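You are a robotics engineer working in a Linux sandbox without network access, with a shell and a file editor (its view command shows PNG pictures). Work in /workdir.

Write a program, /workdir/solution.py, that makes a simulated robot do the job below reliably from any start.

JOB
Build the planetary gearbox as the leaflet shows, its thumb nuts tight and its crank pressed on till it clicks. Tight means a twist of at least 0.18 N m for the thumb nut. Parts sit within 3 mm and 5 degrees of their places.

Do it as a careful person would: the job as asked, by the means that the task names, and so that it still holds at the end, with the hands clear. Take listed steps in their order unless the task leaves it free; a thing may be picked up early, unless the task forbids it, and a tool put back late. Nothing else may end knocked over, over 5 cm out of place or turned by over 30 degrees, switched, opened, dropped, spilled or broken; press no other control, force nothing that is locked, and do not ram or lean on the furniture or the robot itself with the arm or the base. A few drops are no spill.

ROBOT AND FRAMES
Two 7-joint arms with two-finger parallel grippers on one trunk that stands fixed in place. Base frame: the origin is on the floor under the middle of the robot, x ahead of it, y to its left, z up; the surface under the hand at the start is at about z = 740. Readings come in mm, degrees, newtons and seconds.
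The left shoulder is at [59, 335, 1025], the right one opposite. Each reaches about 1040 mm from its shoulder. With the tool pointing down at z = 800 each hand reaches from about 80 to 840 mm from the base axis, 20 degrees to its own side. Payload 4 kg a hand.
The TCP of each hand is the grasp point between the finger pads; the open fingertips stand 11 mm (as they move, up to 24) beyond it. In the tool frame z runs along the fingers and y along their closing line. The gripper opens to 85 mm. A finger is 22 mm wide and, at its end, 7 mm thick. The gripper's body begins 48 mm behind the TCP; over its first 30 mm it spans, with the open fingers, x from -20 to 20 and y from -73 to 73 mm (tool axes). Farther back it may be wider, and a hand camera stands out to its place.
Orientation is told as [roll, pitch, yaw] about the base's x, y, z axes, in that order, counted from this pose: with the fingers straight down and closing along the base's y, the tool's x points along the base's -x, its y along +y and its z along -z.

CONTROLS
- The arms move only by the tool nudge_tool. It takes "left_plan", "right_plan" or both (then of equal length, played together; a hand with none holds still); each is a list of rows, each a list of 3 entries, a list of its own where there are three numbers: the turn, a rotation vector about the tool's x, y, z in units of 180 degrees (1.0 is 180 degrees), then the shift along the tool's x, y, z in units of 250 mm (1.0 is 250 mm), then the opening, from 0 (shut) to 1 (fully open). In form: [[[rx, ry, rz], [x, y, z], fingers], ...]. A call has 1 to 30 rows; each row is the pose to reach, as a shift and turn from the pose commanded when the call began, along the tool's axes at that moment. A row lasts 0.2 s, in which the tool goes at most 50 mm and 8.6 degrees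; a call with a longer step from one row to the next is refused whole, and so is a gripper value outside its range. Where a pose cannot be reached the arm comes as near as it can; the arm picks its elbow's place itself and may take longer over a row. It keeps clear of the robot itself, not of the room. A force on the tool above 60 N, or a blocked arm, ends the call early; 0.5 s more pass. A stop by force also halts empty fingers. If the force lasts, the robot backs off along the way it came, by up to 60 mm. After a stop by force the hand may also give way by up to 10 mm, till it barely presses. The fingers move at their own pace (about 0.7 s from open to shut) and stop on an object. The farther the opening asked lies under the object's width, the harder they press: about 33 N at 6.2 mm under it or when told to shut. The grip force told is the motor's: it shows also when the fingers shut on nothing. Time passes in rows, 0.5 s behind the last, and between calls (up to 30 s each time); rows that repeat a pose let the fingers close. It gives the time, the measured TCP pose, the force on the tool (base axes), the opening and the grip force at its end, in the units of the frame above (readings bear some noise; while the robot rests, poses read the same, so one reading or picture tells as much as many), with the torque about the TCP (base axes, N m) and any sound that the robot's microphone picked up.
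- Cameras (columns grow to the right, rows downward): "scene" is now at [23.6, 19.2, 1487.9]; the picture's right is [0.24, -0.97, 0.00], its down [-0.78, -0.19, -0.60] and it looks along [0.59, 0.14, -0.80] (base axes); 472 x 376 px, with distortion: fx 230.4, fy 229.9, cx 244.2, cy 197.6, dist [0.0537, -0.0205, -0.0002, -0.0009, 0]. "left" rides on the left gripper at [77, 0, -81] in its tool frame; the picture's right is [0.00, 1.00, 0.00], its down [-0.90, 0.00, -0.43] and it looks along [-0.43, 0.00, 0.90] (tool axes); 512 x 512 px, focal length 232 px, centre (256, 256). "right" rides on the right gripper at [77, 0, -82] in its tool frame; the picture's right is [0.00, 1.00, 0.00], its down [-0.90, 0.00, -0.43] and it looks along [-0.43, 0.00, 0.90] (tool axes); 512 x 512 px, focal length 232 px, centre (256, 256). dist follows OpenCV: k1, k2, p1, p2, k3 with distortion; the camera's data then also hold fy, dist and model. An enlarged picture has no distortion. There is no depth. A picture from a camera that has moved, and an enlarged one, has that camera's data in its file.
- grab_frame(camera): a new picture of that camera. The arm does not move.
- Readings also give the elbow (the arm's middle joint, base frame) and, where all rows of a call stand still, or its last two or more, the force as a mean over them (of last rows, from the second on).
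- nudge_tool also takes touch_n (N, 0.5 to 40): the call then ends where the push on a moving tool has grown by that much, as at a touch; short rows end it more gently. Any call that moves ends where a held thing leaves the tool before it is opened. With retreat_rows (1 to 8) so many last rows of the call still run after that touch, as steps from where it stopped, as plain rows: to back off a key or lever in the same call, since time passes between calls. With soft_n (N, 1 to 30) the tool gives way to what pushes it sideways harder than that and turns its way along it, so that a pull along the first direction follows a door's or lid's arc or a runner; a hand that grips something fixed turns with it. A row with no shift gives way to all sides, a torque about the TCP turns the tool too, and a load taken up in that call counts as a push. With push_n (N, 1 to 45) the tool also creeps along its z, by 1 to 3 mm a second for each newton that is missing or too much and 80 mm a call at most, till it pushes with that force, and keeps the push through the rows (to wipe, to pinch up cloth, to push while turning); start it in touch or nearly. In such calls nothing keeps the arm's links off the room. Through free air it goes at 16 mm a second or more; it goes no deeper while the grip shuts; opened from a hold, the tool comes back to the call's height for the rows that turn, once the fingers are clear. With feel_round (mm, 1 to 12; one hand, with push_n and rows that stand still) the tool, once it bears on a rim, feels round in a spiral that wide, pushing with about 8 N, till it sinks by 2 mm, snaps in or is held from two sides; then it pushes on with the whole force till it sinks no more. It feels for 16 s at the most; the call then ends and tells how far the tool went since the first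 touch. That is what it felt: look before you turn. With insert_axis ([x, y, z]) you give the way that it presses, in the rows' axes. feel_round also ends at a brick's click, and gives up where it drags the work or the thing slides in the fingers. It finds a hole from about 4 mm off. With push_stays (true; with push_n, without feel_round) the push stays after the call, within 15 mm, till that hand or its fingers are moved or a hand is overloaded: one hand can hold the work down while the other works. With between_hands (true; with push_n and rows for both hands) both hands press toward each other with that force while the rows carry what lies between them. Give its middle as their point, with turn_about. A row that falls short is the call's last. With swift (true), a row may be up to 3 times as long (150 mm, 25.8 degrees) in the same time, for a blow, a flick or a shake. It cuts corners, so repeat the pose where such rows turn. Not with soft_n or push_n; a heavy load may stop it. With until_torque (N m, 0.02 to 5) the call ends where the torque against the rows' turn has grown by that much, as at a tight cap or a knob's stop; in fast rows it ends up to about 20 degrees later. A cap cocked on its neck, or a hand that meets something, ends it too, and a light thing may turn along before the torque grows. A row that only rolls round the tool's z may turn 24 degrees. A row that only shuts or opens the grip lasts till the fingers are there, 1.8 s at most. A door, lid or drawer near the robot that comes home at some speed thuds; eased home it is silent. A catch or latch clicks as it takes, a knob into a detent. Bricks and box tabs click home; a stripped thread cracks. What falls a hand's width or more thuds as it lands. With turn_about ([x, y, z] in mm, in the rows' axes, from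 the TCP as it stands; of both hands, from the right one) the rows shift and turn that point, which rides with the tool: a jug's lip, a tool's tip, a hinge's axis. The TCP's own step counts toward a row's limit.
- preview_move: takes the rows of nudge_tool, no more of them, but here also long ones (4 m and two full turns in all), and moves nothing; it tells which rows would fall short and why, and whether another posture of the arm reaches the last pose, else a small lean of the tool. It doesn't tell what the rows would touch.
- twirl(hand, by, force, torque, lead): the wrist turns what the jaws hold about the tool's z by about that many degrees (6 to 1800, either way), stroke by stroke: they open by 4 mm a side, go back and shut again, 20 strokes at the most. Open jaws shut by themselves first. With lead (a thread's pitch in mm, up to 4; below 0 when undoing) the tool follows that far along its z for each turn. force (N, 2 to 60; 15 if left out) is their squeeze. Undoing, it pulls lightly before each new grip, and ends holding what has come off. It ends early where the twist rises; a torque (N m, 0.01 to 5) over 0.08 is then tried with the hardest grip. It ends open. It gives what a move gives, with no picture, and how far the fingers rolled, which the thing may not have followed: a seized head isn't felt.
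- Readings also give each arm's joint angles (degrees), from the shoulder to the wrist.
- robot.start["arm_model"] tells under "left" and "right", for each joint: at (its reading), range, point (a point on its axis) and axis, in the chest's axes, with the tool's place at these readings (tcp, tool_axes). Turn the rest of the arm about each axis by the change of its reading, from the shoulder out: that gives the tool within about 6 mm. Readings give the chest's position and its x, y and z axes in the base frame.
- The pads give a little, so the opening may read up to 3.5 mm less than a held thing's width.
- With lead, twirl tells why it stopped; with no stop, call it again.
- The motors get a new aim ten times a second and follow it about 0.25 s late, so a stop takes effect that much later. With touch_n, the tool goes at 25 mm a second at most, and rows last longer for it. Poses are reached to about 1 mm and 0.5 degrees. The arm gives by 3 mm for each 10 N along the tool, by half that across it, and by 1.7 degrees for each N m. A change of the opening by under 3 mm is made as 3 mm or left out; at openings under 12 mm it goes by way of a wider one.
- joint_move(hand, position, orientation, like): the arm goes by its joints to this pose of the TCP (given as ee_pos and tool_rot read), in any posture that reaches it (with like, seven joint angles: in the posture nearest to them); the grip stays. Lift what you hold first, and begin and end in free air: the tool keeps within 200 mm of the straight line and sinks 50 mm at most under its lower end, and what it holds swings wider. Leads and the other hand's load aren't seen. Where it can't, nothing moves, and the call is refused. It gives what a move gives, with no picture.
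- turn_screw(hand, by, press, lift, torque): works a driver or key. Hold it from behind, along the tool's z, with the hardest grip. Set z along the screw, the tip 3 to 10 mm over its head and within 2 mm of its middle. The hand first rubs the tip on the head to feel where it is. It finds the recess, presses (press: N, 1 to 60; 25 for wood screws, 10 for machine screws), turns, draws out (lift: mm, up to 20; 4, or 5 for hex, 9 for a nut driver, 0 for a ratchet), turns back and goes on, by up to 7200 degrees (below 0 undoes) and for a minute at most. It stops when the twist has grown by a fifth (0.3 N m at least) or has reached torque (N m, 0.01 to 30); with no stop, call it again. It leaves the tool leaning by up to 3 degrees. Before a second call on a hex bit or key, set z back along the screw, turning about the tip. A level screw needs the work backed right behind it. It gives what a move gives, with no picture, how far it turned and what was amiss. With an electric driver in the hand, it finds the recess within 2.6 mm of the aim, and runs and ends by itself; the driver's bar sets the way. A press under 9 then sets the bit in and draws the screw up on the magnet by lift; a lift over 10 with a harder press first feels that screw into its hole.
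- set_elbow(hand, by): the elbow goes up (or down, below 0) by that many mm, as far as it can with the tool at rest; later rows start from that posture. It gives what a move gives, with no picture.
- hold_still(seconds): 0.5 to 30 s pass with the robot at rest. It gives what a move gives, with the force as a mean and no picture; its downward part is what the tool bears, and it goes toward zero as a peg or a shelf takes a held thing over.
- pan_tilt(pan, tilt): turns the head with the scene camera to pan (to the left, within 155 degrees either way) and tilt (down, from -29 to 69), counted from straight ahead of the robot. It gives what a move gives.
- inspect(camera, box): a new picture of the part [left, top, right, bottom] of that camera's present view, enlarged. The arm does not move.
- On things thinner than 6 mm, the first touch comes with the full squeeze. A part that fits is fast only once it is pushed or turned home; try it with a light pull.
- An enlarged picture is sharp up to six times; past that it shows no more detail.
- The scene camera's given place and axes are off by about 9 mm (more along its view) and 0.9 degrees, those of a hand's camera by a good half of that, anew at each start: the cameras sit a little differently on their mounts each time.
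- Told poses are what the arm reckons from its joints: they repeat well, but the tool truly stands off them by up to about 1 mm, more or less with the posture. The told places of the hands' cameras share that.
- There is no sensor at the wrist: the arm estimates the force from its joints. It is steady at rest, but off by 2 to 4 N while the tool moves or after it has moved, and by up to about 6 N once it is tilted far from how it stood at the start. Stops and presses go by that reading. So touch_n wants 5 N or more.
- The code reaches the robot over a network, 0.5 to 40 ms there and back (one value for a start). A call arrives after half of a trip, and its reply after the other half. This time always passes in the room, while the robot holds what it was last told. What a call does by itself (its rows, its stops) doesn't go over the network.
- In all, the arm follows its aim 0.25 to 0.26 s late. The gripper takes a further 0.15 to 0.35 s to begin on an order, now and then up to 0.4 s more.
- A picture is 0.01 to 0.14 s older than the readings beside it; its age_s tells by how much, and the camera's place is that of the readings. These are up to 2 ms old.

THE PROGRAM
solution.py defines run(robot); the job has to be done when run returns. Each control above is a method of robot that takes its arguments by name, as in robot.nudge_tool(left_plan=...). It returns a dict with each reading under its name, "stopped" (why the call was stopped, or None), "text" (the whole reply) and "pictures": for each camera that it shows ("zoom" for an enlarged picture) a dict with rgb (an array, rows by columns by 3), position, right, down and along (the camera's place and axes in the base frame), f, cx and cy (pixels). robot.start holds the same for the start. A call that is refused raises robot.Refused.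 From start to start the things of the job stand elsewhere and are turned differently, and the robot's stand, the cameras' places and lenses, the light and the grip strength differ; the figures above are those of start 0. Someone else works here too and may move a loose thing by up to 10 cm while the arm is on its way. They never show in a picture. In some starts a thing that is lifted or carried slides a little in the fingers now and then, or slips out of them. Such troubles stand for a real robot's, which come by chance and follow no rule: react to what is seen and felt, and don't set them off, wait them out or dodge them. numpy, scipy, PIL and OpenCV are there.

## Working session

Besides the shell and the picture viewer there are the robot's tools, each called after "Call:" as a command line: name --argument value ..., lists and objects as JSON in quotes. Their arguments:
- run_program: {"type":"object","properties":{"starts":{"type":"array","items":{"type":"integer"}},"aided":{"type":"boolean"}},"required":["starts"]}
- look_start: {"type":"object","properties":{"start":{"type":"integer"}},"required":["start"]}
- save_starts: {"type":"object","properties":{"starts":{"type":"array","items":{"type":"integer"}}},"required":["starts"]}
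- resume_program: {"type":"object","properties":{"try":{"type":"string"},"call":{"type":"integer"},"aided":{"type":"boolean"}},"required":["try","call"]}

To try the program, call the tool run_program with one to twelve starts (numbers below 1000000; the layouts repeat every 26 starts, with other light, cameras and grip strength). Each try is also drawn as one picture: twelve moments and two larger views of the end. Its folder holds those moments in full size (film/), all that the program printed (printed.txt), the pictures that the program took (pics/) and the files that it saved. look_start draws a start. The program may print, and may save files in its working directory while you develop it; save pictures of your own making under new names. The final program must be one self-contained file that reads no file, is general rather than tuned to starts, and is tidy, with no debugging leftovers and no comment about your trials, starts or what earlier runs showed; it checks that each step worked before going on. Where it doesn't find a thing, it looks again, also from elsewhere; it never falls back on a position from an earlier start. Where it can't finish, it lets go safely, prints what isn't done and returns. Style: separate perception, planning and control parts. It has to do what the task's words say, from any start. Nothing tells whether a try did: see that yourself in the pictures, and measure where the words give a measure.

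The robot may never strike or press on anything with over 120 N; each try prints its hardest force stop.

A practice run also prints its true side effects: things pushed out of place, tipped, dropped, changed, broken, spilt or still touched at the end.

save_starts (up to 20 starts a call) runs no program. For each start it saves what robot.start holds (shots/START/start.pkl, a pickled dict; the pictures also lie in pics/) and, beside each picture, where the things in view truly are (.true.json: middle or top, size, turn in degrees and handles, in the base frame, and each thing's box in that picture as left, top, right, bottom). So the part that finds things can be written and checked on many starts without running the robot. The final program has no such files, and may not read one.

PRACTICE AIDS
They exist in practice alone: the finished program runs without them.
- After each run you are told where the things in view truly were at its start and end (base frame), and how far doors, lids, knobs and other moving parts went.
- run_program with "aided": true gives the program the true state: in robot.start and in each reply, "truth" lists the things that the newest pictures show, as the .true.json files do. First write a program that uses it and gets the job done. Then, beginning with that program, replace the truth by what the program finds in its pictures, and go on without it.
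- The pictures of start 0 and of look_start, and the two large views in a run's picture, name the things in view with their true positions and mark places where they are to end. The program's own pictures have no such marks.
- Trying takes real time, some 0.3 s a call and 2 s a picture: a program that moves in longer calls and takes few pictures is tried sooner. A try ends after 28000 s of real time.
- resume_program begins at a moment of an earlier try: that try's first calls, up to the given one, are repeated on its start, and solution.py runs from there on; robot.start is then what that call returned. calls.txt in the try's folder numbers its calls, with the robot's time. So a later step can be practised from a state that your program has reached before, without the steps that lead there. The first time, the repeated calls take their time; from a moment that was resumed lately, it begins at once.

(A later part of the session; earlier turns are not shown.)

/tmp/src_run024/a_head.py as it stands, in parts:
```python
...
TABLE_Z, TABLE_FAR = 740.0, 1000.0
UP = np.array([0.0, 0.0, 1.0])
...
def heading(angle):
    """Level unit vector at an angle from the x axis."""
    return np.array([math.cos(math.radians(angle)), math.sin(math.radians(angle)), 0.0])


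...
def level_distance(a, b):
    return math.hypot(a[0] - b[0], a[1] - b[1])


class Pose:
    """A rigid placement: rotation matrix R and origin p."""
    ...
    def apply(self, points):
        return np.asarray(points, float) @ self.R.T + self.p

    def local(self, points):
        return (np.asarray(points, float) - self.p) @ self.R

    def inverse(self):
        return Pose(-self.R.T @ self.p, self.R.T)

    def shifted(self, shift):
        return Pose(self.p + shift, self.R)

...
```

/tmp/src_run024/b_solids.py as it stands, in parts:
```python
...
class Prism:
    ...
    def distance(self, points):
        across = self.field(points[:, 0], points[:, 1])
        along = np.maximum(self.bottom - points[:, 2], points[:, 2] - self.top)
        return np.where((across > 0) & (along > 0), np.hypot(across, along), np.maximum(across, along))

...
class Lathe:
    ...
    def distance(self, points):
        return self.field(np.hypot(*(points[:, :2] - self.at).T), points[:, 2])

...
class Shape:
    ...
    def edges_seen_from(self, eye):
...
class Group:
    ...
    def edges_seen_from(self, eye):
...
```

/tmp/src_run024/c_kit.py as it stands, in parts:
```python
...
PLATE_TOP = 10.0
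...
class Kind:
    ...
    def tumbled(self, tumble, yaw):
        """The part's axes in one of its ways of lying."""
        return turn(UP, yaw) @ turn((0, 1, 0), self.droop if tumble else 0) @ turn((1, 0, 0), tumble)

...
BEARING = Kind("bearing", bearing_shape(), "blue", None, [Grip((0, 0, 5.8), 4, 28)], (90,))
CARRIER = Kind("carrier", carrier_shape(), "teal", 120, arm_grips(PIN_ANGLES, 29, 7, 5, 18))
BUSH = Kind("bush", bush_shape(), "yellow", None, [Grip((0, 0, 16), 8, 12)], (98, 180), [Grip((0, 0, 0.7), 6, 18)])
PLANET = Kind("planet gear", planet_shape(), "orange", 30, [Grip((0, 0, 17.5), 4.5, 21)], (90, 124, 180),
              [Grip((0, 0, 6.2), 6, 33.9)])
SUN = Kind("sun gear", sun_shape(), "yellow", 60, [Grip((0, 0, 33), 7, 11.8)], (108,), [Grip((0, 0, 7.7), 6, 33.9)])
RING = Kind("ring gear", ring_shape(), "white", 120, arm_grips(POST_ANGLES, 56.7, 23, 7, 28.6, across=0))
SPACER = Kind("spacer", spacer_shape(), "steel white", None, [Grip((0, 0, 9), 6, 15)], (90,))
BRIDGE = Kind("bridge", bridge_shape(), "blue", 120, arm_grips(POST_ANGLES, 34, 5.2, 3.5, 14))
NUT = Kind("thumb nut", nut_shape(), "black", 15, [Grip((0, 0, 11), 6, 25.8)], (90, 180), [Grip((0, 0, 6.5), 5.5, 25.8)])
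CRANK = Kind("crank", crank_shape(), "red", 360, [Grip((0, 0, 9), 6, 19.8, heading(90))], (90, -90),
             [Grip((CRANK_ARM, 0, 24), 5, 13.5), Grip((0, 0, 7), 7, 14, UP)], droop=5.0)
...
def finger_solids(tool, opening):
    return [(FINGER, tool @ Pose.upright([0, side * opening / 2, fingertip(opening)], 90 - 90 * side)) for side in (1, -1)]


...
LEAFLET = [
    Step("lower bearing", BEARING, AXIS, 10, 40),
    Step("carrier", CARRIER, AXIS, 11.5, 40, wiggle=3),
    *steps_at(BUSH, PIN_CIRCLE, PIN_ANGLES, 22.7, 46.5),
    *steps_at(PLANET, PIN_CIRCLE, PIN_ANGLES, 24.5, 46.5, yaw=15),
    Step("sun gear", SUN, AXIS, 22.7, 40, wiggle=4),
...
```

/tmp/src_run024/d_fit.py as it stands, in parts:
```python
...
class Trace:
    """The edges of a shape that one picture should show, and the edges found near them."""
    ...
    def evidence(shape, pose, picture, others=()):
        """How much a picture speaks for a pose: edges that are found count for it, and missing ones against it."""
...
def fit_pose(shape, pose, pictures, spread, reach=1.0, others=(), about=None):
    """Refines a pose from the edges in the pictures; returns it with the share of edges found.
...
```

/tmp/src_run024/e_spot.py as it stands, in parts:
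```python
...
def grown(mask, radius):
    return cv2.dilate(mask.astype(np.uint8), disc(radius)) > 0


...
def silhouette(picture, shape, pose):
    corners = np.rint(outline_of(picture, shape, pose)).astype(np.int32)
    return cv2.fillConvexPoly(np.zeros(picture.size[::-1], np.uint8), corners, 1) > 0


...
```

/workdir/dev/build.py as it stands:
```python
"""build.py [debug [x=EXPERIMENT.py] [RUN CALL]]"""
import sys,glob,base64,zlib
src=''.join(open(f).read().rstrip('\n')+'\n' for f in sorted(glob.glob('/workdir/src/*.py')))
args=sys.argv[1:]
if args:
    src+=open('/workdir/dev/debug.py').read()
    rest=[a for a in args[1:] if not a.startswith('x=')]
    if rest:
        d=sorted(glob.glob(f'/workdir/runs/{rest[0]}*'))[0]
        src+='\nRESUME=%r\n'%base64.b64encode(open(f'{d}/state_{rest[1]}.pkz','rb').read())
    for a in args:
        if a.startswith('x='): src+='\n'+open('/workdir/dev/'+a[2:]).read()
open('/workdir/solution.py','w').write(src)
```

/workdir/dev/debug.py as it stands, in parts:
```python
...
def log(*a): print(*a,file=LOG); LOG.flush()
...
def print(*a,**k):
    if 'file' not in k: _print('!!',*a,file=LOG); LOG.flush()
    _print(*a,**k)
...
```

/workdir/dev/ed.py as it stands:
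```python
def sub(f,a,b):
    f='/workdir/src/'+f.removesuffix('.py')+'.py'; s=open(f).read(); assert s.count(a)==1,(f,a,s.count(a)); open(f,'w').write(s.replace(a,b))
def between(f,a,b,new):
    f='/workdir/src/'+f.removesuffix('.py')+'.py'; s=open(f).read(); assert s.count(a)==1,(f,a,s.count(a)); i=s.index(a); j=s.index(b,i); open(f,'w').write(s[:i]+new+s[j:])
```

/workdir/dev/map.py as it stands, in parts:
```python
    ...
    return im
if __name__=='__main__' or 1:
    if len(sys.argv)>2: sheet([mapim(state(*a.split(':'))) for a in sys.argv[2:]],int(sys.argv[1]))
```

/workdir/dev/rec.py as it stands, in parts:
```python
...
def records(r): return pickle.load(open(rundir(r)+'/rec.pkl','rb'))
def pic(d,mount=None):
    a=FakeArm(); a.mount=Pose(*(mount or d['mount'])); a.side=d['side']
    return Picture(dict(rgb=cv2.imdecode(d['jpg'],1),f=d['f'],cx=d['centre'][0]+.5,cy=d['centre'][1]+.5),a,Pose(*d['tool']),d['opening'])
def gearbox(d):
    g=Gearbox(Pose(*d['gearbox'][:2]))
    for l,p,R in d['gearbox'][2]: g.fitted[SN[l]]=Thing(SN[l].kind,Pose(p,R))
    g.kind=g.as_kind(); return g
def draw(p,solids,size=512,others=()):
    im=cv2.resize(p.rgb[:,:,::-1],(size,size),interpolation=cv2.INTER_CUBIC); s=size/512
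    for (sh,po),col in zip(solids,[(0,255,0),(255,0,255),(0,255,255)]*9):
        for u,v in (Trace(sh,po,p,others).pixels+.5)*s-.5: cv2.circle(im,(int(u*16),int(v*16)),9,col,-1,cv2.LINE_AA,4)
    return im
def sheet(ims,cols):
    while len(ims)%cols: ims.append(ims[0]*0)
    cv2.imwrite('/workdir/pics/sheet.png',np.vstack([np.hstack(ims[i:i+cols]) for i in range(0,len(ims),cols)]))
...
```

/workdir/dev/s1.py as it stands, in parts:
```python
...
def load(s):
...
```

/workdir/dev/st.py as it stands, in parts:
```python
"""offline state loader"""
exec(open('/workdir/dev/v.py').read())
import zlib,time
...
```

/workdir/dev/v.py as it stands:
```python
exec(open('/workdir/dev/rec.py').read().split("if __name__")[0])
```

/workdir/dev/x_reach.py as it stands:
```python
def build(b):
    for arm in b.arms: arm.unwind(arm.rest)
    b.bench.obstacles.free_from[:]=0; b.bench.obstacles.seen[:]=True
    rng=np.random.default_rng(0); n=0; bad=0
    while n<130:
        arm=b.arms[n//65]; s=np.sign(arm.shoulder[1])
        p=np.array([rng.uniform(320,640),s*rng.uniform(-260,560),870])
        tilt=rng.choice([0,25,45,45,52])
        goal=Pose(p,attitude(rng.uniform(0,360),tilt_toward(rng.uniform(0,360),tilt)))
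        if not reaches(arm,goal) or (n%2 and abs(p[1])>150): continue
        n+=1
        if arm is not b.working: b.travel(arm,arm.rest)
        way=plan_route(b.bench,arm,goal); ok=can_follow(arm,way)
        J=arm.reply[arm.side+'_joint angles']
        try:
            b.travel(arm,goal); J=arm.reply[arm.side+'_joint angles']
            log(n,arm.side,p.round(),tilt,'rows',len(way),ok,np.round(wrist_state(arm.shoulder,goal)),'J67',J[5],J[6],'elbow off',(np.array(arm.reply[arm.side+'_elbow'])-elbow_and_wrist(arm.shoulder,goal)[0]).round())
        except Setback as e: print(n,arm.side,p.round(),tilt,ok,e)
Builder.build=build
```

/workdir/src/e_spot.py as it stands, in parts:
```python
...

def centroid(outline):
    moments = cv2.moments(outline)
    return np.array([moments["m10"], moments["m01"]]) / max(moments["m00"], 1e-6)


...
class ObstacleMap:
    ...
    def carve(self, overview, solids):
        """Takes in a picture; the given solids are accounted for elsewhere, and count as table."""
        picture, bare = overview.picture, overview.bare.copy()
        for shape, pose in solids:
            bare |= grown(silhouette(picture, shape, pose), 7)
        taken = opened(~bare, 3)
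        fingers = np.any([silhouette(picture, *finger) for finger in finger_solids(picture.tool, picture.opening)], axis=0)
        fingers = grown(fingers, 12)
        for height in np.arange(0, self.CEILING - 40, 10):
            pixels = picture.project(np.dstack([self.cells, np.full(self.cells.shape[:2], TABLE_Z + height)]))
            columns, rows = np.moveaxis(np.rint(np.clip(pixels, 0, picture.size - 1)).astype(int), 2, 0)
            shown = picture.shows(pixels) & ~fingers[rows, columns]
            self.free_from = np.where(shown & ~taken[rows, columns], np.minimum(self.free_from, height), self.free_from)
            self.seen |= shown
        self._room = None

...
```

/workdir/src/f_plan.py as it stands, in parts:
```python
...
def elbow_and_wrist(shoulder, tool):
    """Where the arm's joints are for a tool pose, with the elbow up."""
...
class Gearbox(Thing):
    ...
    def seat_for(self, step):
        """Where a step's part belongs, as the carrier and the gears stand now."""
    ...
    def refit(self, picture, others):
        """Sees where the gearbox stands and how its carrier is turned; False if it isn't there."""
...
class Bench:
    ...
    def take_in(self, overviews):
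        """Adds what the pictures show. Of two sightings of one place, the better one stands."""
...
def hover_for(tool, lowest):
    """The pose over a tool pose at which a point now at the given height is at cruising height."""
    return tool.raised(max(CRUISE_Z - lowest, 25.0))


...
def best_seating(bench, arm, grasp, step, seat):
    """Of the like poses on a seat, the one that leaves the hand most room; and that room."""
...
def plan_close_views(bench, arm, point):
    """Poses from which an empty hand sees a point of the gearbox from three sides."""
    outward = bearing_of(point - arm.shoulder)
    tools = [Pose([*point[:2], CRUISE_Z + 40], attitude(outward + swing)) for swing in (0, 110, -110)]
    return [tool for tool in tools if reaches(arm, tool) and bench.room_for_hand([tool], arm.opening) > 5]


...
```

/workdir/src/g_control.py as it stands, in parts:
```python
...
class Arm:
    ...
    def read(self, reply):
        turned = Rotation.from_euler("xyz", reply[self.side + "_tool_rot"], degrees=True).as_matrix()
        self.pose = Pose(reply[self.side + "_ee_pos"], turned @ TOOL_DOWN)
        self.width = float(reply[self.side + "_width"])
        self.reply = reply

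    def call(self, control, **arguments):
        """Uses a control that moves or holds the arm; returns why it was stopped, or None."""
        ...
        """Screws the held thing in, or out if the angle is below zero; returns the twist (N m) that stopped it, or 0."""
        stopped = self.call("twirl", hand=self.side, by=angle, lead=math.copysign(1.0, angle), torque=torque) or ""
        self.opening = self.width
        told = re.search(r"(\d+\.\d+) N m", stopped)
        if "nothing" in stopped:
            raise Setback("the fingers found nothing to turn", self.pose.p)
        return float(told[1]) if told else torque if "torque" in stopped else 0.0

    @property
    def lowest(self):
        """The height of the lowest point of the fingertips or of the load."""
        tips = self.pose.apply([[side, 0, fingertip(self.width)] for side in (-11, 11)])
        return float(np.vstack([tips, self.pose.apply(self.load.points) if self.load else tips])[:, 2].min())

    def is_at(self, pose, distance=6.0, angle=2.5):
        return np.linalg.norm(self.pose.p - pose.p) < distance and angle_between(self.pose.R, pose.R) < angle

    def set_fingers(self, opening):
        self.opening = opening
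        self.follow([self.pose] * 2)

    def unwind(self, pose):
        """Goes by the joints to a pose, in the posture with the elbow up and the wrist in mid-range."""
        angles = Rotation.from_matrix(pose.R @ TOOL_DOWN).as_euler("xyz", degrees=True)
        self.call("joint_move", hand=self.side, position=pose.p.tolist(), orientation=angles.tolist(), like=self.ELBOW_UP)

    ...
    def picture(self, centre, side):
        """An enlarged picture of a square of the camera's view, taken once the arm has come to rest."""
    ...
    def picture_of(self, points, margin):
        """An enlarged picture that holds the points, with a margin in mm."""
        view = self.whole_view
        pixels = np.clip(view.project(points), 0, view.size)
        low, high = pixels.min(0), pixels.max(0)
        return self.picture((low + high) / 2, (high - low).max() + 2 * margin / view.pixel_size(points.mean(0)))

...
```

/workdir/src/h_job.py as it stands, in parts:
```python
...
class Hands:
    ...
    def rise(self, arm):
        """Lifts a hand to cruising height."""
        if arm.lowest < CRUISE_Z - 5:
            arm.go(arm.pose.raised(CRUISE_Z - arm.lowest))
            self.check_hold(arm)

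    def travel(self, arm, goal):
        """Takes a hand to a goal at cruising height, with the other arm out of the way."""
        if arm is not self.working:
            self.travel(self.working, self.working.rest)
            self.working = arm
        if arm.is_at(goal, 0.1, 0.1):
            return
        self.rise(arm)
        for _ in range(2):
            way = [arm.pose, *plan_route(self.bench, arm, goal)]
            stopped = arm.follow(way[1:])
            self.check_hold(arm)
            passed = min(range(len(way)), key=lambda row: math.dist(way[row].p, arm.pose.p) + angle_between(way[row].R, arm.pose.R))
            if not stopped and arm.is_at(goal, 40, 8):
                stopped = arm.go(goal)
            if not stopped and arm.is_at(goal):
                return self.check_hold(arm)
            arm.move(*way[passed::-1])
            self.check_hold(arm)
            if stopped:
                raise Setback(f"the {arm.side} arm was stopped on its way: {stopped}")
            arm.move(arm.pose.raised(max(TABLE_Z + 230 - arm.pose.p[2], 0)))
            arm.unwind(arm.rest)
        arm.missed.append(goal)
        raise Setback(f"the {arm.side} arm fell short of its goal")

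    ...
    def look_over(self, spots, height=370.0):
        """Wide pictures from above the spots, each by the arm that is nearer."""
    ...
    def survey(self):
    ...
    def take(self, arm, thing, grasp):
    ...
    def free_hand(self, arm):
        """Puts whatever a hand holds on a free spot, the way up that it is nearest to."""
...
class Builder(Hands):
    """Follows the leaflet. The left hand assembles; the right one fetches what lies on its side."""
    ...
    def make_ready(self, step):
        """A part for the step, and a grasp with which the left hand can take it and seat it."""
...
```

```bash
cd /workdir; python3 - <<'E'
exec(open('/workdir/dev/ed.py').read())
sub('g_control','''    def set_fingers(self''','''    @property
    def is_contorted(self):
        """Whether the elbow has wandered far from the top, or the wrist is bent over backward."""
        elbow, _ = elbow_and_wrist(self.shoulder, self.pose)
        return math.dist(elbow, self.reply[self.side + "_elbow"]) > 170 or self.reply[self.side + "_joint angles"][5] < 0

    def set_fingers(self''')
sub('h_job','''            return
        self.rise(arm)
        for _ in range(2):
            way''','''            return
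        self.rise(arm)
        if arm.is_contorted and not arm.load and goal is not arm.rest:
            self.travel(arm, arm.rest)
            arm.unwind(arm.rest)
        for _ in range(2):
            way''')
E
cat > dev/x_stray.py <<'E'
def drop_on(b,kind,rng,speed):
    arm=b.left; g=b.bench.gearbox
    step=next(s for s in LEAFLET if s.kind is kind and s not in g.fitted)
    thing,grasp=b.make_ready(step); b.take(arm,thing,grasp)
    pose,_=best_seating(b.bench,arm,grasp,step,g.seat_for(step))
    tool=hover_for(pose@grasp.tool,pose.p[2])
    d=heading(rng.uniform(0,360)); at=tool.shifted(-d*rng.uniform(0,55)*(speed>0))
    a=at.shifted(-d*speed*4.5); b.travel(arm,a)
    rows=[[[0,0,0],((a.R.T@(d*speed*(i+1)))/250).tolist(),0.0 if i<3 else (grasp.width+14)/85] for i in range(7)]
    arm.call('nudge_tool',left_plan=rows); arm.load=None; arm.opening=arm.width
def shoot(b,kind):
    arm=b.left; g=b.bench.gearbox; arm.opening=85; STEP[0]='stray '+kind.name
    for view in plan_close_views(b.bench,arm,g.pose.p):
        b.travel(arm,view)
        p=arm.picture_of(g.points,25)
        t=b.robot.last.get('truth') or []
        REC[p.number]['truth']=[x for x in t if level_distance(x['centre'],g.pose.p)<190]
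    log('SHOT',kind.name,p.number)
def build(b):
    b.survey(); rng=np.random.default_rng(CALLS[0]); g=b.bench.gearbox
    todo=[s.kind for s in LEAFLET if s not in g.fitted]
    plan={CARRIER:[BEARING,BUSH,BUSH,CARRIER],PLANET:[PLANET,PLANET,SUN,RING],SPACER:[SPACER,SPACER,SPACER,BRIDGE],BEARING:[BEARING,NUT,NUT,NUT,CRANK]}[todo[0]]
    for kind in plan:
        try:
            drop_on(b,kind,rng,18); shoot(b,kind)
        except Setback as e:
            print('SETBACK',e)
            for arm in b.arms: b.free_hand(arm)
            if e.places: b.bench.take_in(b.look_over(e.places))
Builder.build=build
E
grep -h "STEP carrier" runs/024_start9/log.txt; grep -h "STEP planet gear 2" runs/024_start12/log.txt; grep -h "STEP spacer 1" runs/024_start37/log.txt; grep -h "STEP upper" runs/024_start27/log.txt
python3 dev/build.py debug x=x_stray.py 024_start9 $(grep -h "STEP carrier" runs/024_start9/log.txt | head -1 | awk '{print $4}')
```

```text
STEP carrier call 106 clock 206.9 cpu 53
STEP planet gear 2 call 267 clock 474.5 cpu 93
STEP spacer 1 call 381 clock 689.8 cpu 123
STEP upper bearing call 529 clock 988.4 cpu 199
```

Call:
resume_program --try "024_start9" --call 106 --aided true

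```text
start 9: the program ran to its end; ended at 485 s after 137 calls; force stops 0; side effects: none; picture: runs/028_start9/film.png
truly, at the start (base frame, mm): gearbox base middle [611.0, 123.0, 772.0], turned -91.0 degrees; large bearing middle [576.0, 234.0, 744.0], turned 149.0 degrees; large bearing middle [693.0, -250.0, 744.0], turned -105.0 degrees; planet carrier middle [468.0, 502.0, 758.0], turned -52.0 degrees; brass bush middle [691.0, -1.0, 751.0], turned -12.0 degrees; planet gear middle [378.0, -41.0, 750.0], turned 165.0 degrees; brass bush middle [659.0, -93.0, 751.0], turned 140.0 degrees; planet gear middle [397.0, -165.0, 750.0], turned -3.0 degrees; brass bush middle [770.0, 216.0, 751.0], turned 46.0 degrees; planet gear middle [484.0, -55.0, 750.0], turned -104.0 degrees; sun gear middle [615.0, -193.0, 764.0], turned -133.0 degrees; ring gear middle [425.0, 328.0, 754.0], turned 174.0 degrees; spacer middle [779.0, -51.0, 746.0], turned 116.0 degrees; spacer middle [616.0, -108.0, 746.0], turned -12.0 degrees; spacer middle [539.0, -87.0, 746.0], turned -177.0 degrees; top bridge middle [688.0, 410.0, 744.0], turned 8.0 degrees
truly, at the end (base frame, mm): gearbox base middle [611.0, 123.0, 772.0], turned -91.0 degrees; large bearing middle [603.0, 123.0, 754.0], turned -167.0 degrees; large bearing middle [561.0, 136.0, 754.0], turned -4.0 degrees; planet carrier middle [652.0, 120.0, 784.0], turned -88.0 degrees; brass bush middle [604.0, 82.0, 761.0], turned 32.0 degrees; planet gear middle [378.0, -41.0, 750.0], turned 165.0 degrees; brass bush middle [659.0, -93.0, 751.0], turned 140.0 degrees; planet gear middle [397.0, -165.0, 750.0], turned -3.0 degrees; brass bush middle [594.0, 100.0, 757.0], turned -124.0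 degrees; planet gear middle [484.0, -55.0, 750.0], turned -104.0 degrees; sun gear middle [615.0, -193.0, 764.0], turned -133.0 degrees; ring gear middle [425.0, 328.0, 754.0], turned 174.0 degrees; spacer middle [779.0, -51.0, 746.0], turned 116.0 degrees; top bridge middle [688.0, 410.0, 744.0], turned 8.0 degrees; thumb nut middle [457.0, 184.0, 747.0], turned -95.0 degrees; thumb nut middle [756.0, 26.0, 747.0], turned 152.0 degrees
The gearbox is built.
```

```bash
cd /workdir; python3 dev/build.py debug x=x_stray.py 024_start12 267
```

```text
(no output)
```

Call:
resume_program --try "024_start12" --call 267 --aided true

```text
start 12: the program ran to its end; ended at 692 s after 107 calls; force stops 0; side effects: none; picture: runs/029_start12/film.png
truly, at the start (base frame, mm): gearbox base middle [612.0, 226.0, 772.0], turned 87.0 degrees; large bearing middle [324.0, -114.0, 744.0], turned -145.0 degrees; large bearing middle [718.0, -40.0, 744.0], turned -93.0 degrees; planet carrier middle [450.0, 449.0, 758.0], turned 107.0 degrees; brass bush middle [547.0, -89.0, 751.0], turned 152.0 degrees; planet gear middle [588.0, -190.0, 750.0], turned -46.0 degrees; brass bush middle [476.0, -88.0, 751.0], turned -129.0 degrees; planet gear middle [654.0, 53.0, 750.0], turned -105.0 degrees; brass bush middle [731.0, 257.0, 751.0], turned 88.0 degrees; planet gear middle [385.0, 74.0, 750.0], turned -159.0 degrees; sun gear middle [515.0, -12.0, 764.0], turned 95.0 degrees; ring gear middle [411.0, 286.0, 754.0], turned 139.0 degrees; spacer middle [382.0, -34.0, 746.0], turned -93.0 degrees; spacer middle [494.0, -179.0, 746.0], turned 173.0 degrees; spacer middle [426.0, 8.0, 746.0], turned -47.0 degrees; top bridge middle [647.0, 413.0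, 744.0], turned -23.0 degrees
truly, at the end (base frame, mm): gearbox base middle [612.0, 226.0, 772.0], turned 87.0 degrees; large bearing middle [620.0, 225.0, 754.0], turned -103.0 degrees; large bearing middle [718.0, -40.0, 744.0], turned -93.0 degrees; planet carrier middle [616.0, 219.0, 769.0], turned -34.0 degrees; brass bush middle [603.0, 201.0, 774.0], turned -172.0 degrees; planet gear middle [525.0, 204.0, 755.0], turned 135.0 degrees; brass bush middle [607.0, 252.0, 774.0], turned -87.0 degrees; planet gear middle [519.0, 170.0, 754.0], turned 159.0 degrees; brass bush middle [650.0, 223.0, 774.0], turned -137.0 degrees; planet gear middle [608.0, 252.0, 775.0], turned -167.0 degrees; sun gear middle [762.0, 287.0, 752.0], turned 32.0 degrees; ring gear middle [675.0, 259.0, 767.0], turned -11.0 degrees; spacer middle [382.0, -34.0, 746.0], turned -93.0 degrees; spacer middle [494.0, -179.0, 746.0], turned 173.0 degrees; spacer middle [426.0, 8.0, 746.0], turned -47.0 degrees; top bridge middle [647.0, 413.0, 744.0], turned -23.0 degrees
The gearbox is built.
```

```bash
cd /workdir; python3 dev/build.py debug x=x_stray.py 024_start37 381
```

```text
(no output)
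```

Call:
resume_program --try "024_start37" --call 381 --aided true

```text
start 37: the program ran to its end; ended at 936 s after 126 calls; force stops 0; side effects: none; picture: runs/030_start37/film.png
truly, at the start (base frame, mm): gearbox base middle [646.0, 133.0, 772.0], turned -80.0 degrees; large bearing middle [510.0, 173.0, 744.0], turned 68.0 degrees; large bearing middle [655.0, 10.0, 744.0], turned -173.0 degrees; planet carrier middle [602.0, 520.0, 758.0], turned 92.0 degrees; brass bush middle [711.0, -29.0, 751.0], turned 179.0 degrees; planet gear middle [527.0, -141.0, 750.0], turned -132.0 degrees; brass bush middle [467.0, -142.0, 751.0], turned -145.0 degrees; planet gear middle [752.0, -172.0, 750.0], turned 126.0 degrees; brass bush middle [773.0, 178.0, 751.0], turned -148.0 degrees; planet gear middle [694.0, -275.0, 750.0], turned -43.0 degrees; sun gear middle [486.0, 99.0, 764.0], turned 178.0 degrees; ring gear middle [601.0, 350.0, 754.0], turned -98.0 degrees; spacer middle [669.0, -51.0, 746.0], turned -21.0 degrees; spacer middle [460.0, 187.0, 746.0], turned 52.0 degrees; spacer middle [689.0, -212.0, 746.0], turned 63.0 degrees; top bridge middle [785.0, 331.0, 744.0], turned -70.0 degrees
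truly, at the end (base frame, mm): gearbox base middle [646.0, 133.0, 772.0], turned -80.0 degrees; large bearing middle [638.0, 132.0, 754.0], turned 81.0 degrees; large bearing middle [655.0, 10.0, 744.0], turned -173.0 degrees; planet carrier middle [644.0, 127.0, 769.0], turned 42.0 degrees; brass bush middle [609.0, 127.0, 774.0], turned -129.0 degrees; planet gear middle [658.0, 110.0, 775.0], turned -99.0 degrees; brass bush middle [658.0, 110.0, 774.0], turned -108.0 degrees; planet gear middle [648.0, 160.0, 775.0], turned 112.0 degrees; brass bush middle [648.0, 161.0, 774.0], turned -154.0 degrees; planet gear middle [609.0, 126.0, 775.0], turned 22.0 degrees; sun gear middle [638.0, 132.0, 787.0], turned 166.0 degrees; ring gear middle [646.0, 133.0, 764.0], turned -80.0 degrees; spacer middle [667.0, 169.0, 783.0], turned 25.0 degrees; spacer middle [680.0, 189.0, 756.0], turned 81.0 degrees; spacer middle [696.0, 172.0, 757.0], turned 138.0 degrees; top bridge middle [726.0, 93.0, 759.0], turned -67.0 degrees
The gearbox is built.
```

```bash
cd /workdir; python3 dev/build.py debug x=x_stray.py 024_start27 529
```

```text
(no output)
```

Call:
resume_program --try "024_start27" --call 529 --aided true

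```text
start 27: the program ran to its end; ended at 1241 s after 116 calls; force stops 0; side effects: none; picture: runs/031_start27/film.png
truly, at the start (base frame, mm): gearbox base middle [477.0, 76.0, 772.0], turned -4.0 degrees; large bearing middle [645.0, 114.0, 744.0], turned 158.0 degrees; large bearing middle [765.0, -22.0, 744.0], turned -170.0 degrees; planet carrier middle [650.0, 414.0, 758.0], turned -3.0 degrees; brass bush middle [369.0, -237.0, 751.0], turned 5.0 degrees; planet gear middle [782.0, -165.0, 750.0], turned -6.0 degrees; brass bush middle [615.0, 164.0, 751.0], turned 165.0 degrees; planet gear middle [669.0, -296.0, 750.0], turned -87.0 degrees; brass bush middle [611.0, 65.0, 751.0], turned -54.0 degrees; planet gear middle [557.0, -222.0, 750.0], turned 28.0 degrees; sun gear middle [698.0, -129.0, 764.0], turned 104.0 degrees; ring gear middle [567.0, 276.0, 754.0], turned -73.0 degrees; spacer middle [487.0, -70.0, 746.0], turned 41.0 degrees; spacer middle [614.0, -159.0, 746.0], turned 116.0 degrees; spacer middle [743.0, 131.0, 746.0], turned 88.0 degrees; top bridge middle [726.0, 273.0, 744.0], turned -83.0 degrees
truly, at the end (base frame, mm): gearbox base middle [477.0, 76.0, 772.0], turned -4.0 degrees; large bearing middle [477.0, 68.0, 754.0], turned 155.0 degrees; large bearing middle [457.0, 37.0, 786.0], turned -150.0 degrees; planet carrier middle [476.0, 61.0, 769.0], turned -5.0 degrees; planet gear middle [475.0, 39.0, 775.0], turned -19.0 degrees; brass bush middle [504.0, 81.0, 774.0], turned 162.0 degrees; planet gear middle [452.0, 85.0, 775.0], turned -48.0 degrees; brass bush middle [452.0, 85.0, 774.0], turned -58.0 degrees; planet gear middle [504.0, 81.0, 775.0], turned 132.0 degrees; sun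 gear middle [477.0, 68.0, 787.0], turned 175.0 degrees; ring gear middle [484.0, 64.0, 764.0], turned -124.0 degrees; spacer middle [481.0, 130.0, 783.0], turned 50.0 degrees; spacer middle [529.0, 34.0, 783.0], turned 172.0 degrees; spacer middle [421.0, 41.0, 783.0], turned 70.0 degrees; top bridge middle [478.0, 84.0, 793.0], turned -4.0 degrees; thumb nut middle [359.0, 152.0, 753.0], turned 25.0 degrees
SETBACK the crank is not where it was
The gearbox is built.
```

```bash
cd /workdir
cat > /tmp/s.py <<'E'
exec(open('/workdir/dev/v.py').read())
ims=[]
for run in ('028','029','030','031'):
    R=records(run); S=[i for i,d in enumerate(R) if 'truth' in d]; print(run,[(i,R[i]['step'][6:]) for i in S])
    seen=set(); k=0
    for n,i in enumerate(S):
        if n==0 or S[n-1]!=i-1:
            im=draw(pic(R[i]),[],400); cv2.putText(im,f"{run} {i} {R[i]['step']}",(4,16),0,.55,(0,255,255),1); ims.append(im)
sheet(ims,4)
E
python3 /tmp/s.py
```

```text
028 [(3, 'bearing'), (4, 'bearing'), (5, 'bearing'), (9, 'bush'), (10, 'bush'), (11, 'bush'), (15, 'bush'), (16, 'bush'), (17, 'bush'), (19, 'carrier'), (20, 'carrier'), (21, 'carrier')]
029 [(1, 'planet gear'), (2, 'planet gear'), (3, 'planet gear'), (7, 'planet gear'), (8, 'planet gear'), (9, 'planet gear'), (11, 'sun gear'), (12, 'sun gear'), (13, 'sun gear'), (15, 'ring gear'), (16, 'ring gear'), (17, 'ring gear')]
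030 [(1, 'spacer'), (2, 'spacer'), (3, 'spacer'), (7, 'spacer'), (8, 'spacer'), (9, 'spacer'), (13, 'spacer'), (14, 'spacer'), (15, 'spacer'), (17, 'bridge'), (18, 'bridge'), (19, 'bridge')]
031 [(3, 'bearing'), (4, 'bearing'), (5, 'bearing'), (7, 'thumb nut'), (8, 'thumb nut'), (9, 'thumb nut'), (11, 'thumb nut'), (12, 'thumb nut'), (13, 'thumb nut'), (15, 'thumb nut'), (16, 'thumb nut'), (17, 'thumb nut')]
```

View /workdir/pics/sheet.png

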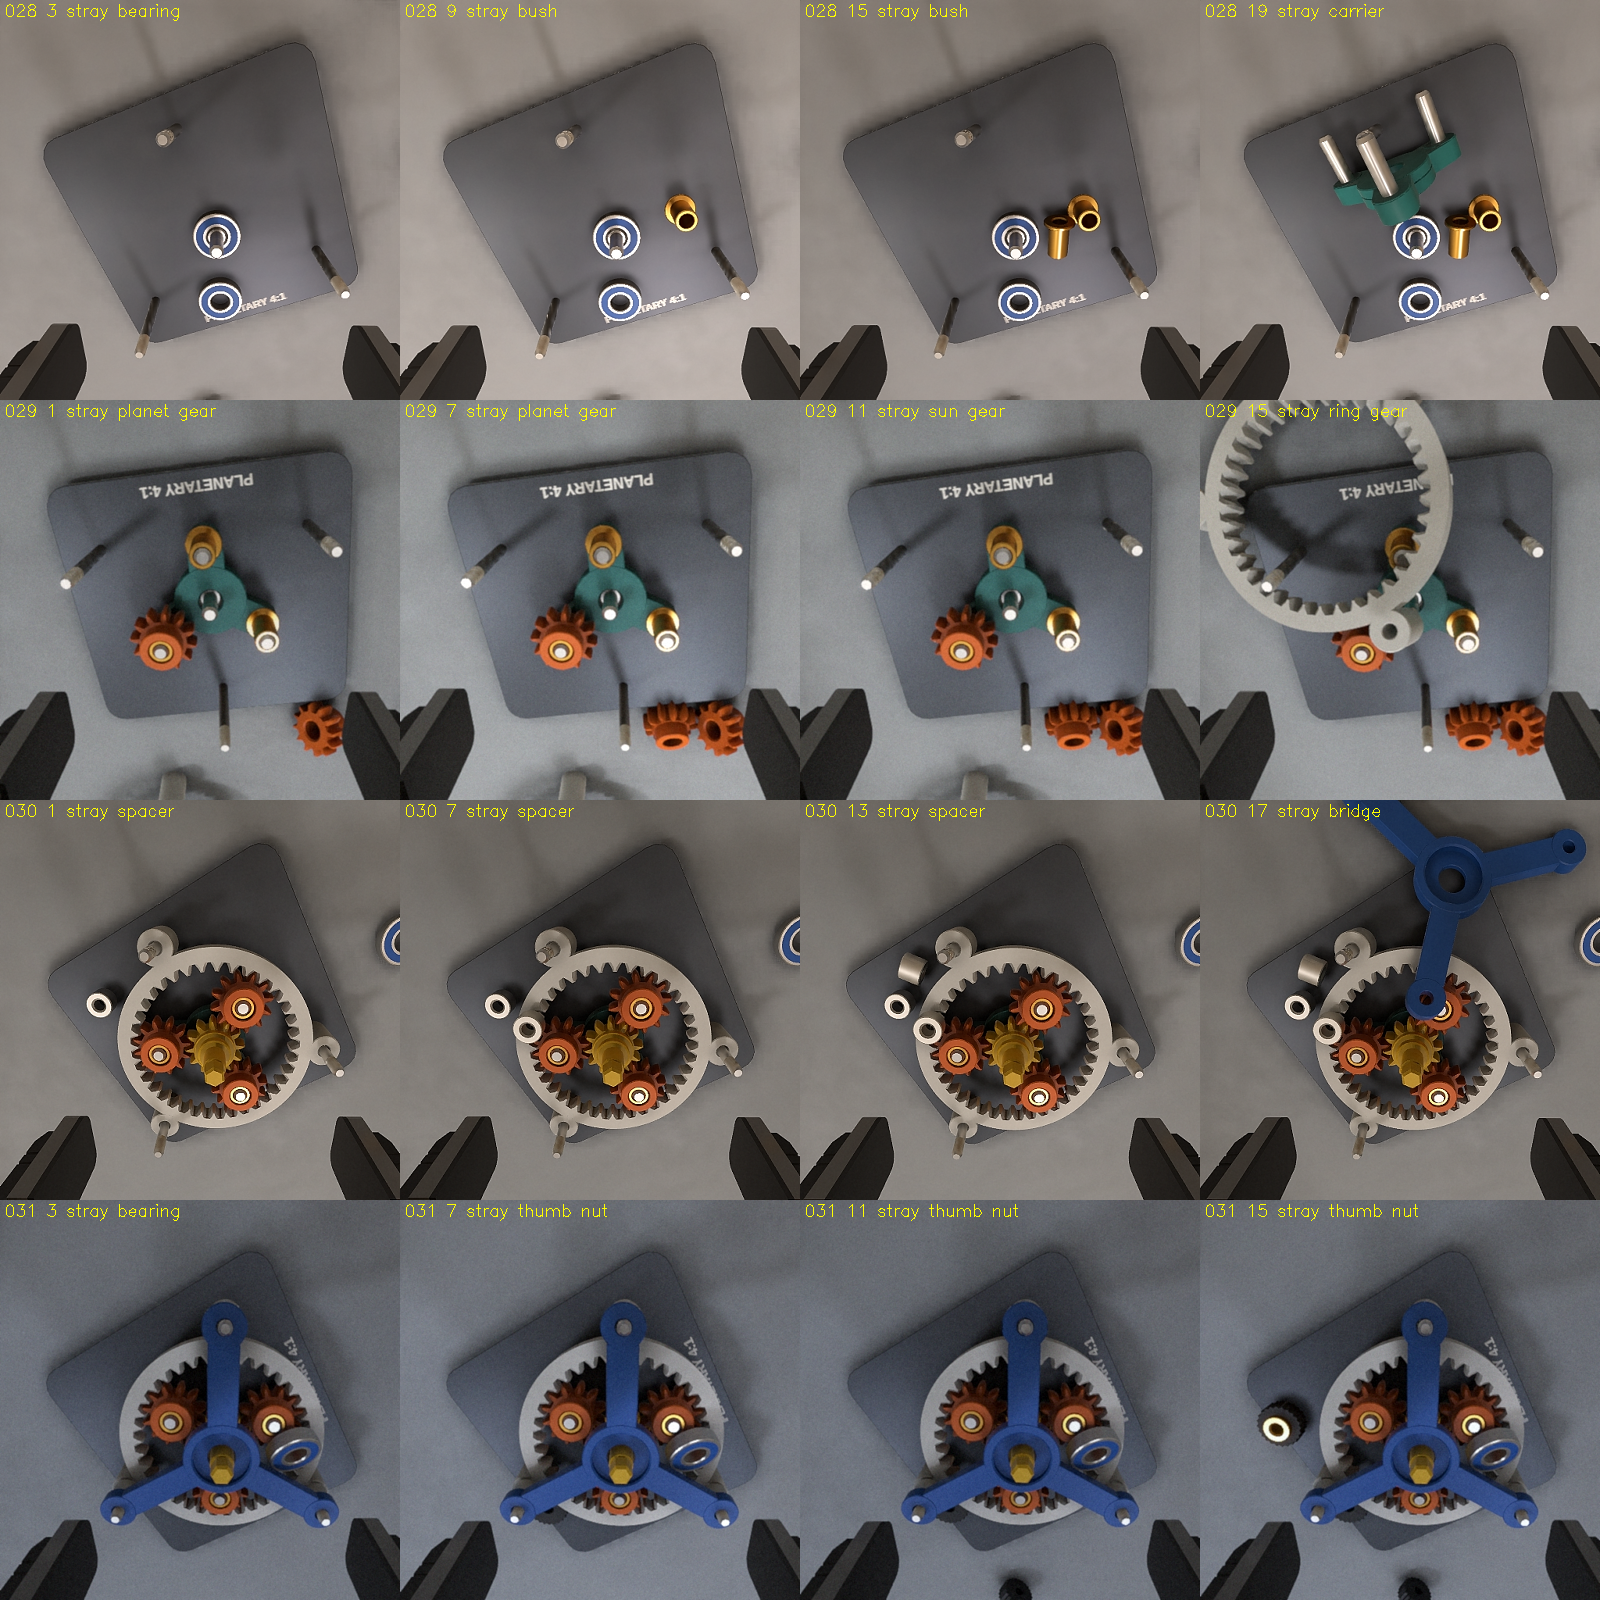

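```bash
cd /workdir; cat > src/e_stray.py <<'E'


# ======================================================================================
# Perception: a part that has fallen on or against the gearbox, and may lie there any way
# ======================================================================================

class OddEdges:
    """The edges of a picture that the known solids don't account for, as one distance map for each direction."""

    DIRECTIONS = 8

    def __init__(self, picture, solids):
        self.picture = picture
        smooth = cv2.GaussianBlur(np.sqrt(picture.rgb + np.float32(20)), (0, 0), 1.1)
        across, down = cv2.Sobel(smooth, -1, 1, 0), cv2.Sobel(smooth, -1, 0, 1)
        slopes = np.arctan2(2 * (across * down).sum(2), (across ** 2 - down ** 2).sum(2)) / 2
        edges = cv2.Canny((across * 100).astype(np.int16), (down * 100).astype(np.int16), 60, 110, L2gradient=True) > 0
        traces = [Trace(*solid, picture, [other for other in solids if other is not solid]) for solid in solids]
        pixels, normals = np.vstack([trace.pixels for trace in traces]), np.vstack([trace.normals for trace in traces])
        edges &= ~grown(finger_mask(picture), 3)
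        self.gaps = []
        for angle in np.arange(self.DIRECTIONS) * math.pi / self.DIRECTIONS:
            known = np.zeros(edges.shape, bool)
            columns, rows = np.rint(pixels[np.abs(normals @ [math.cos(angle), math.sin(angle)]) > 0.7]).astype(int).T
            known[rows, columns] = True
            odd = edges & (np.abs(np.cos(slopes - angle)) > 0.92) & ~grown(known, 3)
            gaps = cv2.distanceTransform((~odd).astype(np.uint8), cv2.DIST_L2, 3)
            self.gaps.append(np.pad(gaps, 1, constant_values=100))
        self.gaps = np.array(self.gaps)

    def nearness(self, points, directions, width):
        """From 0 to 1, how near (within width, in mm) edge samples lie to odd edges of their direction; in the camera's frame."""
        flat = points[..., :2] / points[..., 2:]
        along = directions[..., :2] - flat * directions[..., 2:]
        way = np.rint(np.arctan2(along[..., 0], -along[..., 1]) * (self.DIRECTIONS / math.pi)).astype(int) % self.DIRECTIONS
        pixels = np.clip(flat * self.picture.f + (self.picture.centre + 1.5).astype(np.float32), 0, self.picture.size[0] + 1).astype(int)
        return np.maximum(1 - self.gaps[way, pixels[..., 1], pixels[..., 0]] * points[..., 2] / (self.picture.f * width), 0)


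class StraySearch:
    """Looks for a part round the gearbox: many random poses each climb to where their edges match, and the best stay."""

    ROUNDS = ((7.0, 5000, 0), (5.0, 2000, 14), (3.5, 600, 22), (2.2, 200, 36), (1.4, 200, 40))

    def __init__(self, kind, pictures, solids):
        self.kind, self.pictures, self.solids = kind, pictures, solids
        self.random = np.random.default_rng()
        self.maps = [OddEdges(picture, solids) for picture in pictures]
        self.sides = Rotation.random(260, self.random).apply(UP).astype(np.float32)
        shape, samples = kind.shape, []
        for side in self.sides:
            points, directions = shape.edges_seen_from(shape.middle + 200 * side)
            some = np.linspace(0, len(points) - 1, 56).astype(int)
            samples.append((points[some] - shape.middle, directions[some]))
        self.points, self.directions = np.array(samples, np.float32).swapaxes(0, 1)

    def scores(self, axes, middles, width):
        total = 0
        for odd in self.maps:
            camera = odd.picture.camera
            seen_axes, seen_middles = (axes.swapaxes(1, 2) @ camera.R).astype(np.float32), camera.local(middles).astype(np.float32)
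            side = ((seen_axes @ -seen_middles[..., None])[..., 0] @ self.sides.T).argmax(1)
            total += odd.nearness(self.points[side] @ seen_axes + seen_middles[:, None], self.directions[side] @ seen_axes, width).mean(1)
        return total

    def guesses(self, centre, count):
        """Random poses: half of them flat on the table or the plate, and half anyhow."""
        kind, random, half = self.kind, self.random, count // 2
        lying = Rotation.from_matrix([kind.tumbled(tumble, 0) for tumble in (0, *kind.tumbles)])
        flat = Rotation.from_euler("z", random.uniform(0, 360, (half, 1)), degrees=True) * lying[random.integers(len(lying), size=half)]
        axes = Rotation.concatenate([flat, Rotation.random(half, random)]).as_matrix()
        lowest = np.r_[random.choice([0, PLATE_TOP], half), random.uniform(0, 7, half) ** 2]
        heights = TABLE_Z + lowest - (axes[:, 2] @ (kind.shape.points[::9] - kind.shape.middle).T).min(1)
        return axes, np.c_[centre[:2] + random.uniform(-1, 1, (count, 2)) * (95 + kind.radius), heights]

    def candidates(self, centre):
        """Unlike poses that match well, the best first."""
        batches = [self.guesses(centre, 5000) for _ in range(60)]
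        scores = np.concatenate([self.scores(*batch, self.ROUNDS[0][0]) for batch in batches])
        axes, middles = (np.concatenate(part) for part in zip(*batches))
        for width, keep, climbs in self.ROUNDS:
            if climbs:
                scores = self.scores(axes, middles, width)
            for _ in range(climbs):
                spread = width * self.random.uniform(0.1, 0.7, (len(axes), 1))
                turns = Rotation.from_rotvec(self.random.normal(size=middles.shape) * spread / self.kind.shape.radius)
                new_axes, new_middles = turns.as_matrix() @ axes, middles + self.random.normal(size=middles.shape) * spread * 0.7
                new_scores = self.scores(new_axes, new_middles, width)
                better = new_scores > scores
                axes[better], middles[better], scores[better] = new_axes[better], new_middles[better], new_scores[better]
            best = np.argsort(-scores)[:keep]
            axes, middles = axes[best], middles[best]
        chosen = []
        for R, middle in zip(axes, middles):
            if not any(math.dist(middle, other) < 4 and R[:, 2] @ other_R[:, 2] > 0.95 for other_R, other in chosen):
                chosen.append((R, middle))
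                yield Pose(middle - R @ self.kind.shape.middle, R)

    def refined(self, pose):
        """A pose fitted to the pictures, and how much they speak for it."""
        shape = self.kind.shape
        pose, _ = fit_pose(shape, pose, self.pictures, (2, 2, 2, 5, 5, 5), 1.6, self.solids)
        points = pose.apply(shape.points)
        room = min([points[:, 2].min() - TABLE_Z] + [other.distance(at.local(points)).min() for other, at in self.solids])
        return pose, sum(Trace.evidence(shape, pose, picture, self.solids) for picture in self.pictures) if -2 < room < 3.5 else 0.0
E
python3 - <<'E'
exec(open('/workdir/dev/ed.py').read())
sub('e_spot','''def centroid(outline):''','''def finger_mask(picture):
    return np.any([silhouette(picture, *finger) for finger in finger_solids(picture.tool, picture.opening)], axis=0)


def centroid(outline):''')
sub('e_spot','''        fingers = np.any([silhouette(picture, *finger) for finger in finger_solids(picture.tool, picture.opening)], axis=0)
        fingers = grown(fingers, 12)
''','''        fingers = grown(finger_mask(picture), 12)
''')
E
cat > dev/t_stray.py <<'E'
exec(open('/workdir/dev/v.py').read())
import time
CASES={'028':[(3,BEARING),(9,BUSH),(15,BUSH),(19,CARRIER)],'029':[(1,PLANET),(7,PLANET),(11,SUN),(15,RING)],'030':[(1,SPACER),(7,SPACER),(13,SPACER),(17,BRIDGE)],'031':[(3,BEARING),(7,NUT),(11,NUT),(15,NUT)],'024_start27':[(173,CRANK)]}
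def views(run,i):
    R=records(run); idx=(i,i+2,i+4) if run.startswith('024') else (i,i+1,i+2)
    g=gearbox(R[i]); anchor=g.pose; ps=[]
    for k in idx:
        p=pic(R[k])
        if g.refit(p,[]): p.tool=anchor@g.pose.inverse()@p.tool
        g.pose=anchor; ps.append(p)
    return g,ps
if __name__=='__main__':
  ims=[]
  for run in sys.argv[2:]:
    known=[]
    for i,kind in CASES[run]:
        g,ps=views(run,i); t=time.time()
        S=StraySearch(kind,ps,[g.solid,*known]); t1=time.time()
        c=list(itertools.islice(S.candidates(g.middle),10)); t2=time.time()
        r=[S.refined(p) for p in c]; k=int(np.argmax([e for _,e in r])); pose,e=r[k]
        n=sum(len(Trace(kind.shape,pose,p,S.solids).points) for p in ps)
        print(run,i,kind.name,'t',round(t1-t),round(t2-t1),round(time.time()-t2),'best',k,pose.apply(kind.shape.middle).round(),'lean',round(pose.lean),'sup',round(e/max(n,1)+.45,2),'ev',[round(e) for _,e in r],flush=True)
        im=draw(ps[0],[(kind.shape,pose)],400,S.solids); cv2.putText(im,f"{run} {i} {e:.0f}",(4,16),0,.55,(0,255,255),1); ims.append(im)
        if e>25: known.append((kind.shape,pose))
  pickle.dump(ims,open(f'/tmp/ims{sys.argv[1]}.pkl','wb'))
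E
export OMP_NUM_THREADS=1 OPENBLAS_NUM_THREADS=1
(timeout 550 python3 -u dev/t_stray.py a 028 029 > /tmp/a.txt 2>&1 &  timeout 550 python3 -u dev/t_stray.py b 030 031 024_start27 > /tmp/b.txt 2>&1; wait); cat /tmp/a.txt /tmp/b.txt
cat > dev/t_show.py <<'E'
exec(open('/workdir/dev/v.py').read())
sheet(pickle.load(open('/tmp/imsa.pkl','rb'))+pickle.load(open('/tmp/imsb.pkl','rb')),5)
E
python3 dev/t_show.py
```

```text
028 3 bearing t 3 24 1 best 1 [561. 136. 754.] lean 180 sup 0.88 ev [960, 964]
028 9 bush t 2 18 0 best 0 [604.  83. 761.] lean 0 sup 0.83 ev [684]
028 15 bush t 3 21 4 best 4 [594. 100. 758.] lean 101 sup 0.79 ev [360, 0, 0, 0, 392, 0, 0, 0, 21, 0]
028 19 carrier t 16 22 9 best 0 [654. 113. 772.] lean 82 sup 0.77 ev [636, 80, 198, 0, 185, -72, 0, -171, 0, -193]
029 1 planet gear t 8 19 5 best 0 [519. 171. 754.] lean 127 sup 0.5 ev [155, 0, -114, 0, 0, -58, -239, 0, 115, -207]
029 7 planet gear t 5 17 4 best 1 [525. 204. 755.] lean 21 sup 0.65 ev [542, 549, 0, 193, 57, 0, -79, 0, 0, -103]
029 11 sun gear t 8 17 7 best 0 [672. 211. 761.] lean 21 sup 0.45 ev [0, 0, 0, 0, 0, 0, 0, 0, 0, 0]
029 15 ring gear t 13 15 11 best 0 [669. 244. 764.] lean 17 sup 0.45 ev [0, 0, 0, 0, 0, 0, 0, 0, -725, 0]
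030 1 spacer t 4 23 1 best 1 [680. 188. 756.] lean 0 sup 0.78 ev [320, 321, 319]
030 7 spacer t 5 23 3 best 8 [667. 168. 783.] lean 4 sup 0.76 ev [336, 340, 334, 248, 335, 341, 339, 0, 342, 152]
030 13 spacer t 7 22 3 best 6 [696. 171. 757.] lean 92 sup 0.8 ev [250, 249, 228, 0, 180, 0, 251, 243, 9, 12]
030 17 bridge t 18 17 7 best 0 [700.  89. 770.] lean 34 sup 0.45 ev [0, 0, 0, 0, 0, 0, 0, 0, 0, 0]
031 3 bearing t 5 17 5 best 0 [458.  37. 785.] lean 148 sup 0.78 ev [677, 672, 0, 0, 417, 376, 0, 102, 416, 0]
031 7 thumb nut t 7 16 6 best 3 [459. 135. 756.] lean 3 sup 0.81 ev [-17, 233, 3, 235, 0, 0, 0, 0, 0, -169]
031 11 thumb nut t 7 16 5 best 1 [478.  69. 788.] lean 10 sup 0.45 ev [-57, 0, 0, 0, 0, 0, 0, 0, 0, -281]
031 15 thumb nut t 8 19 2 best 0 [524. 136. 757.] lean 178 sup 0.74 ev [597, 0, 0]
024_start27 173 crank t 11 16 4 best 0 [534. 120. 779.] lean 41 sup 0.67 ev [293, 0, 0, 0, 0, 0, 0, 0, 0, 0]
```

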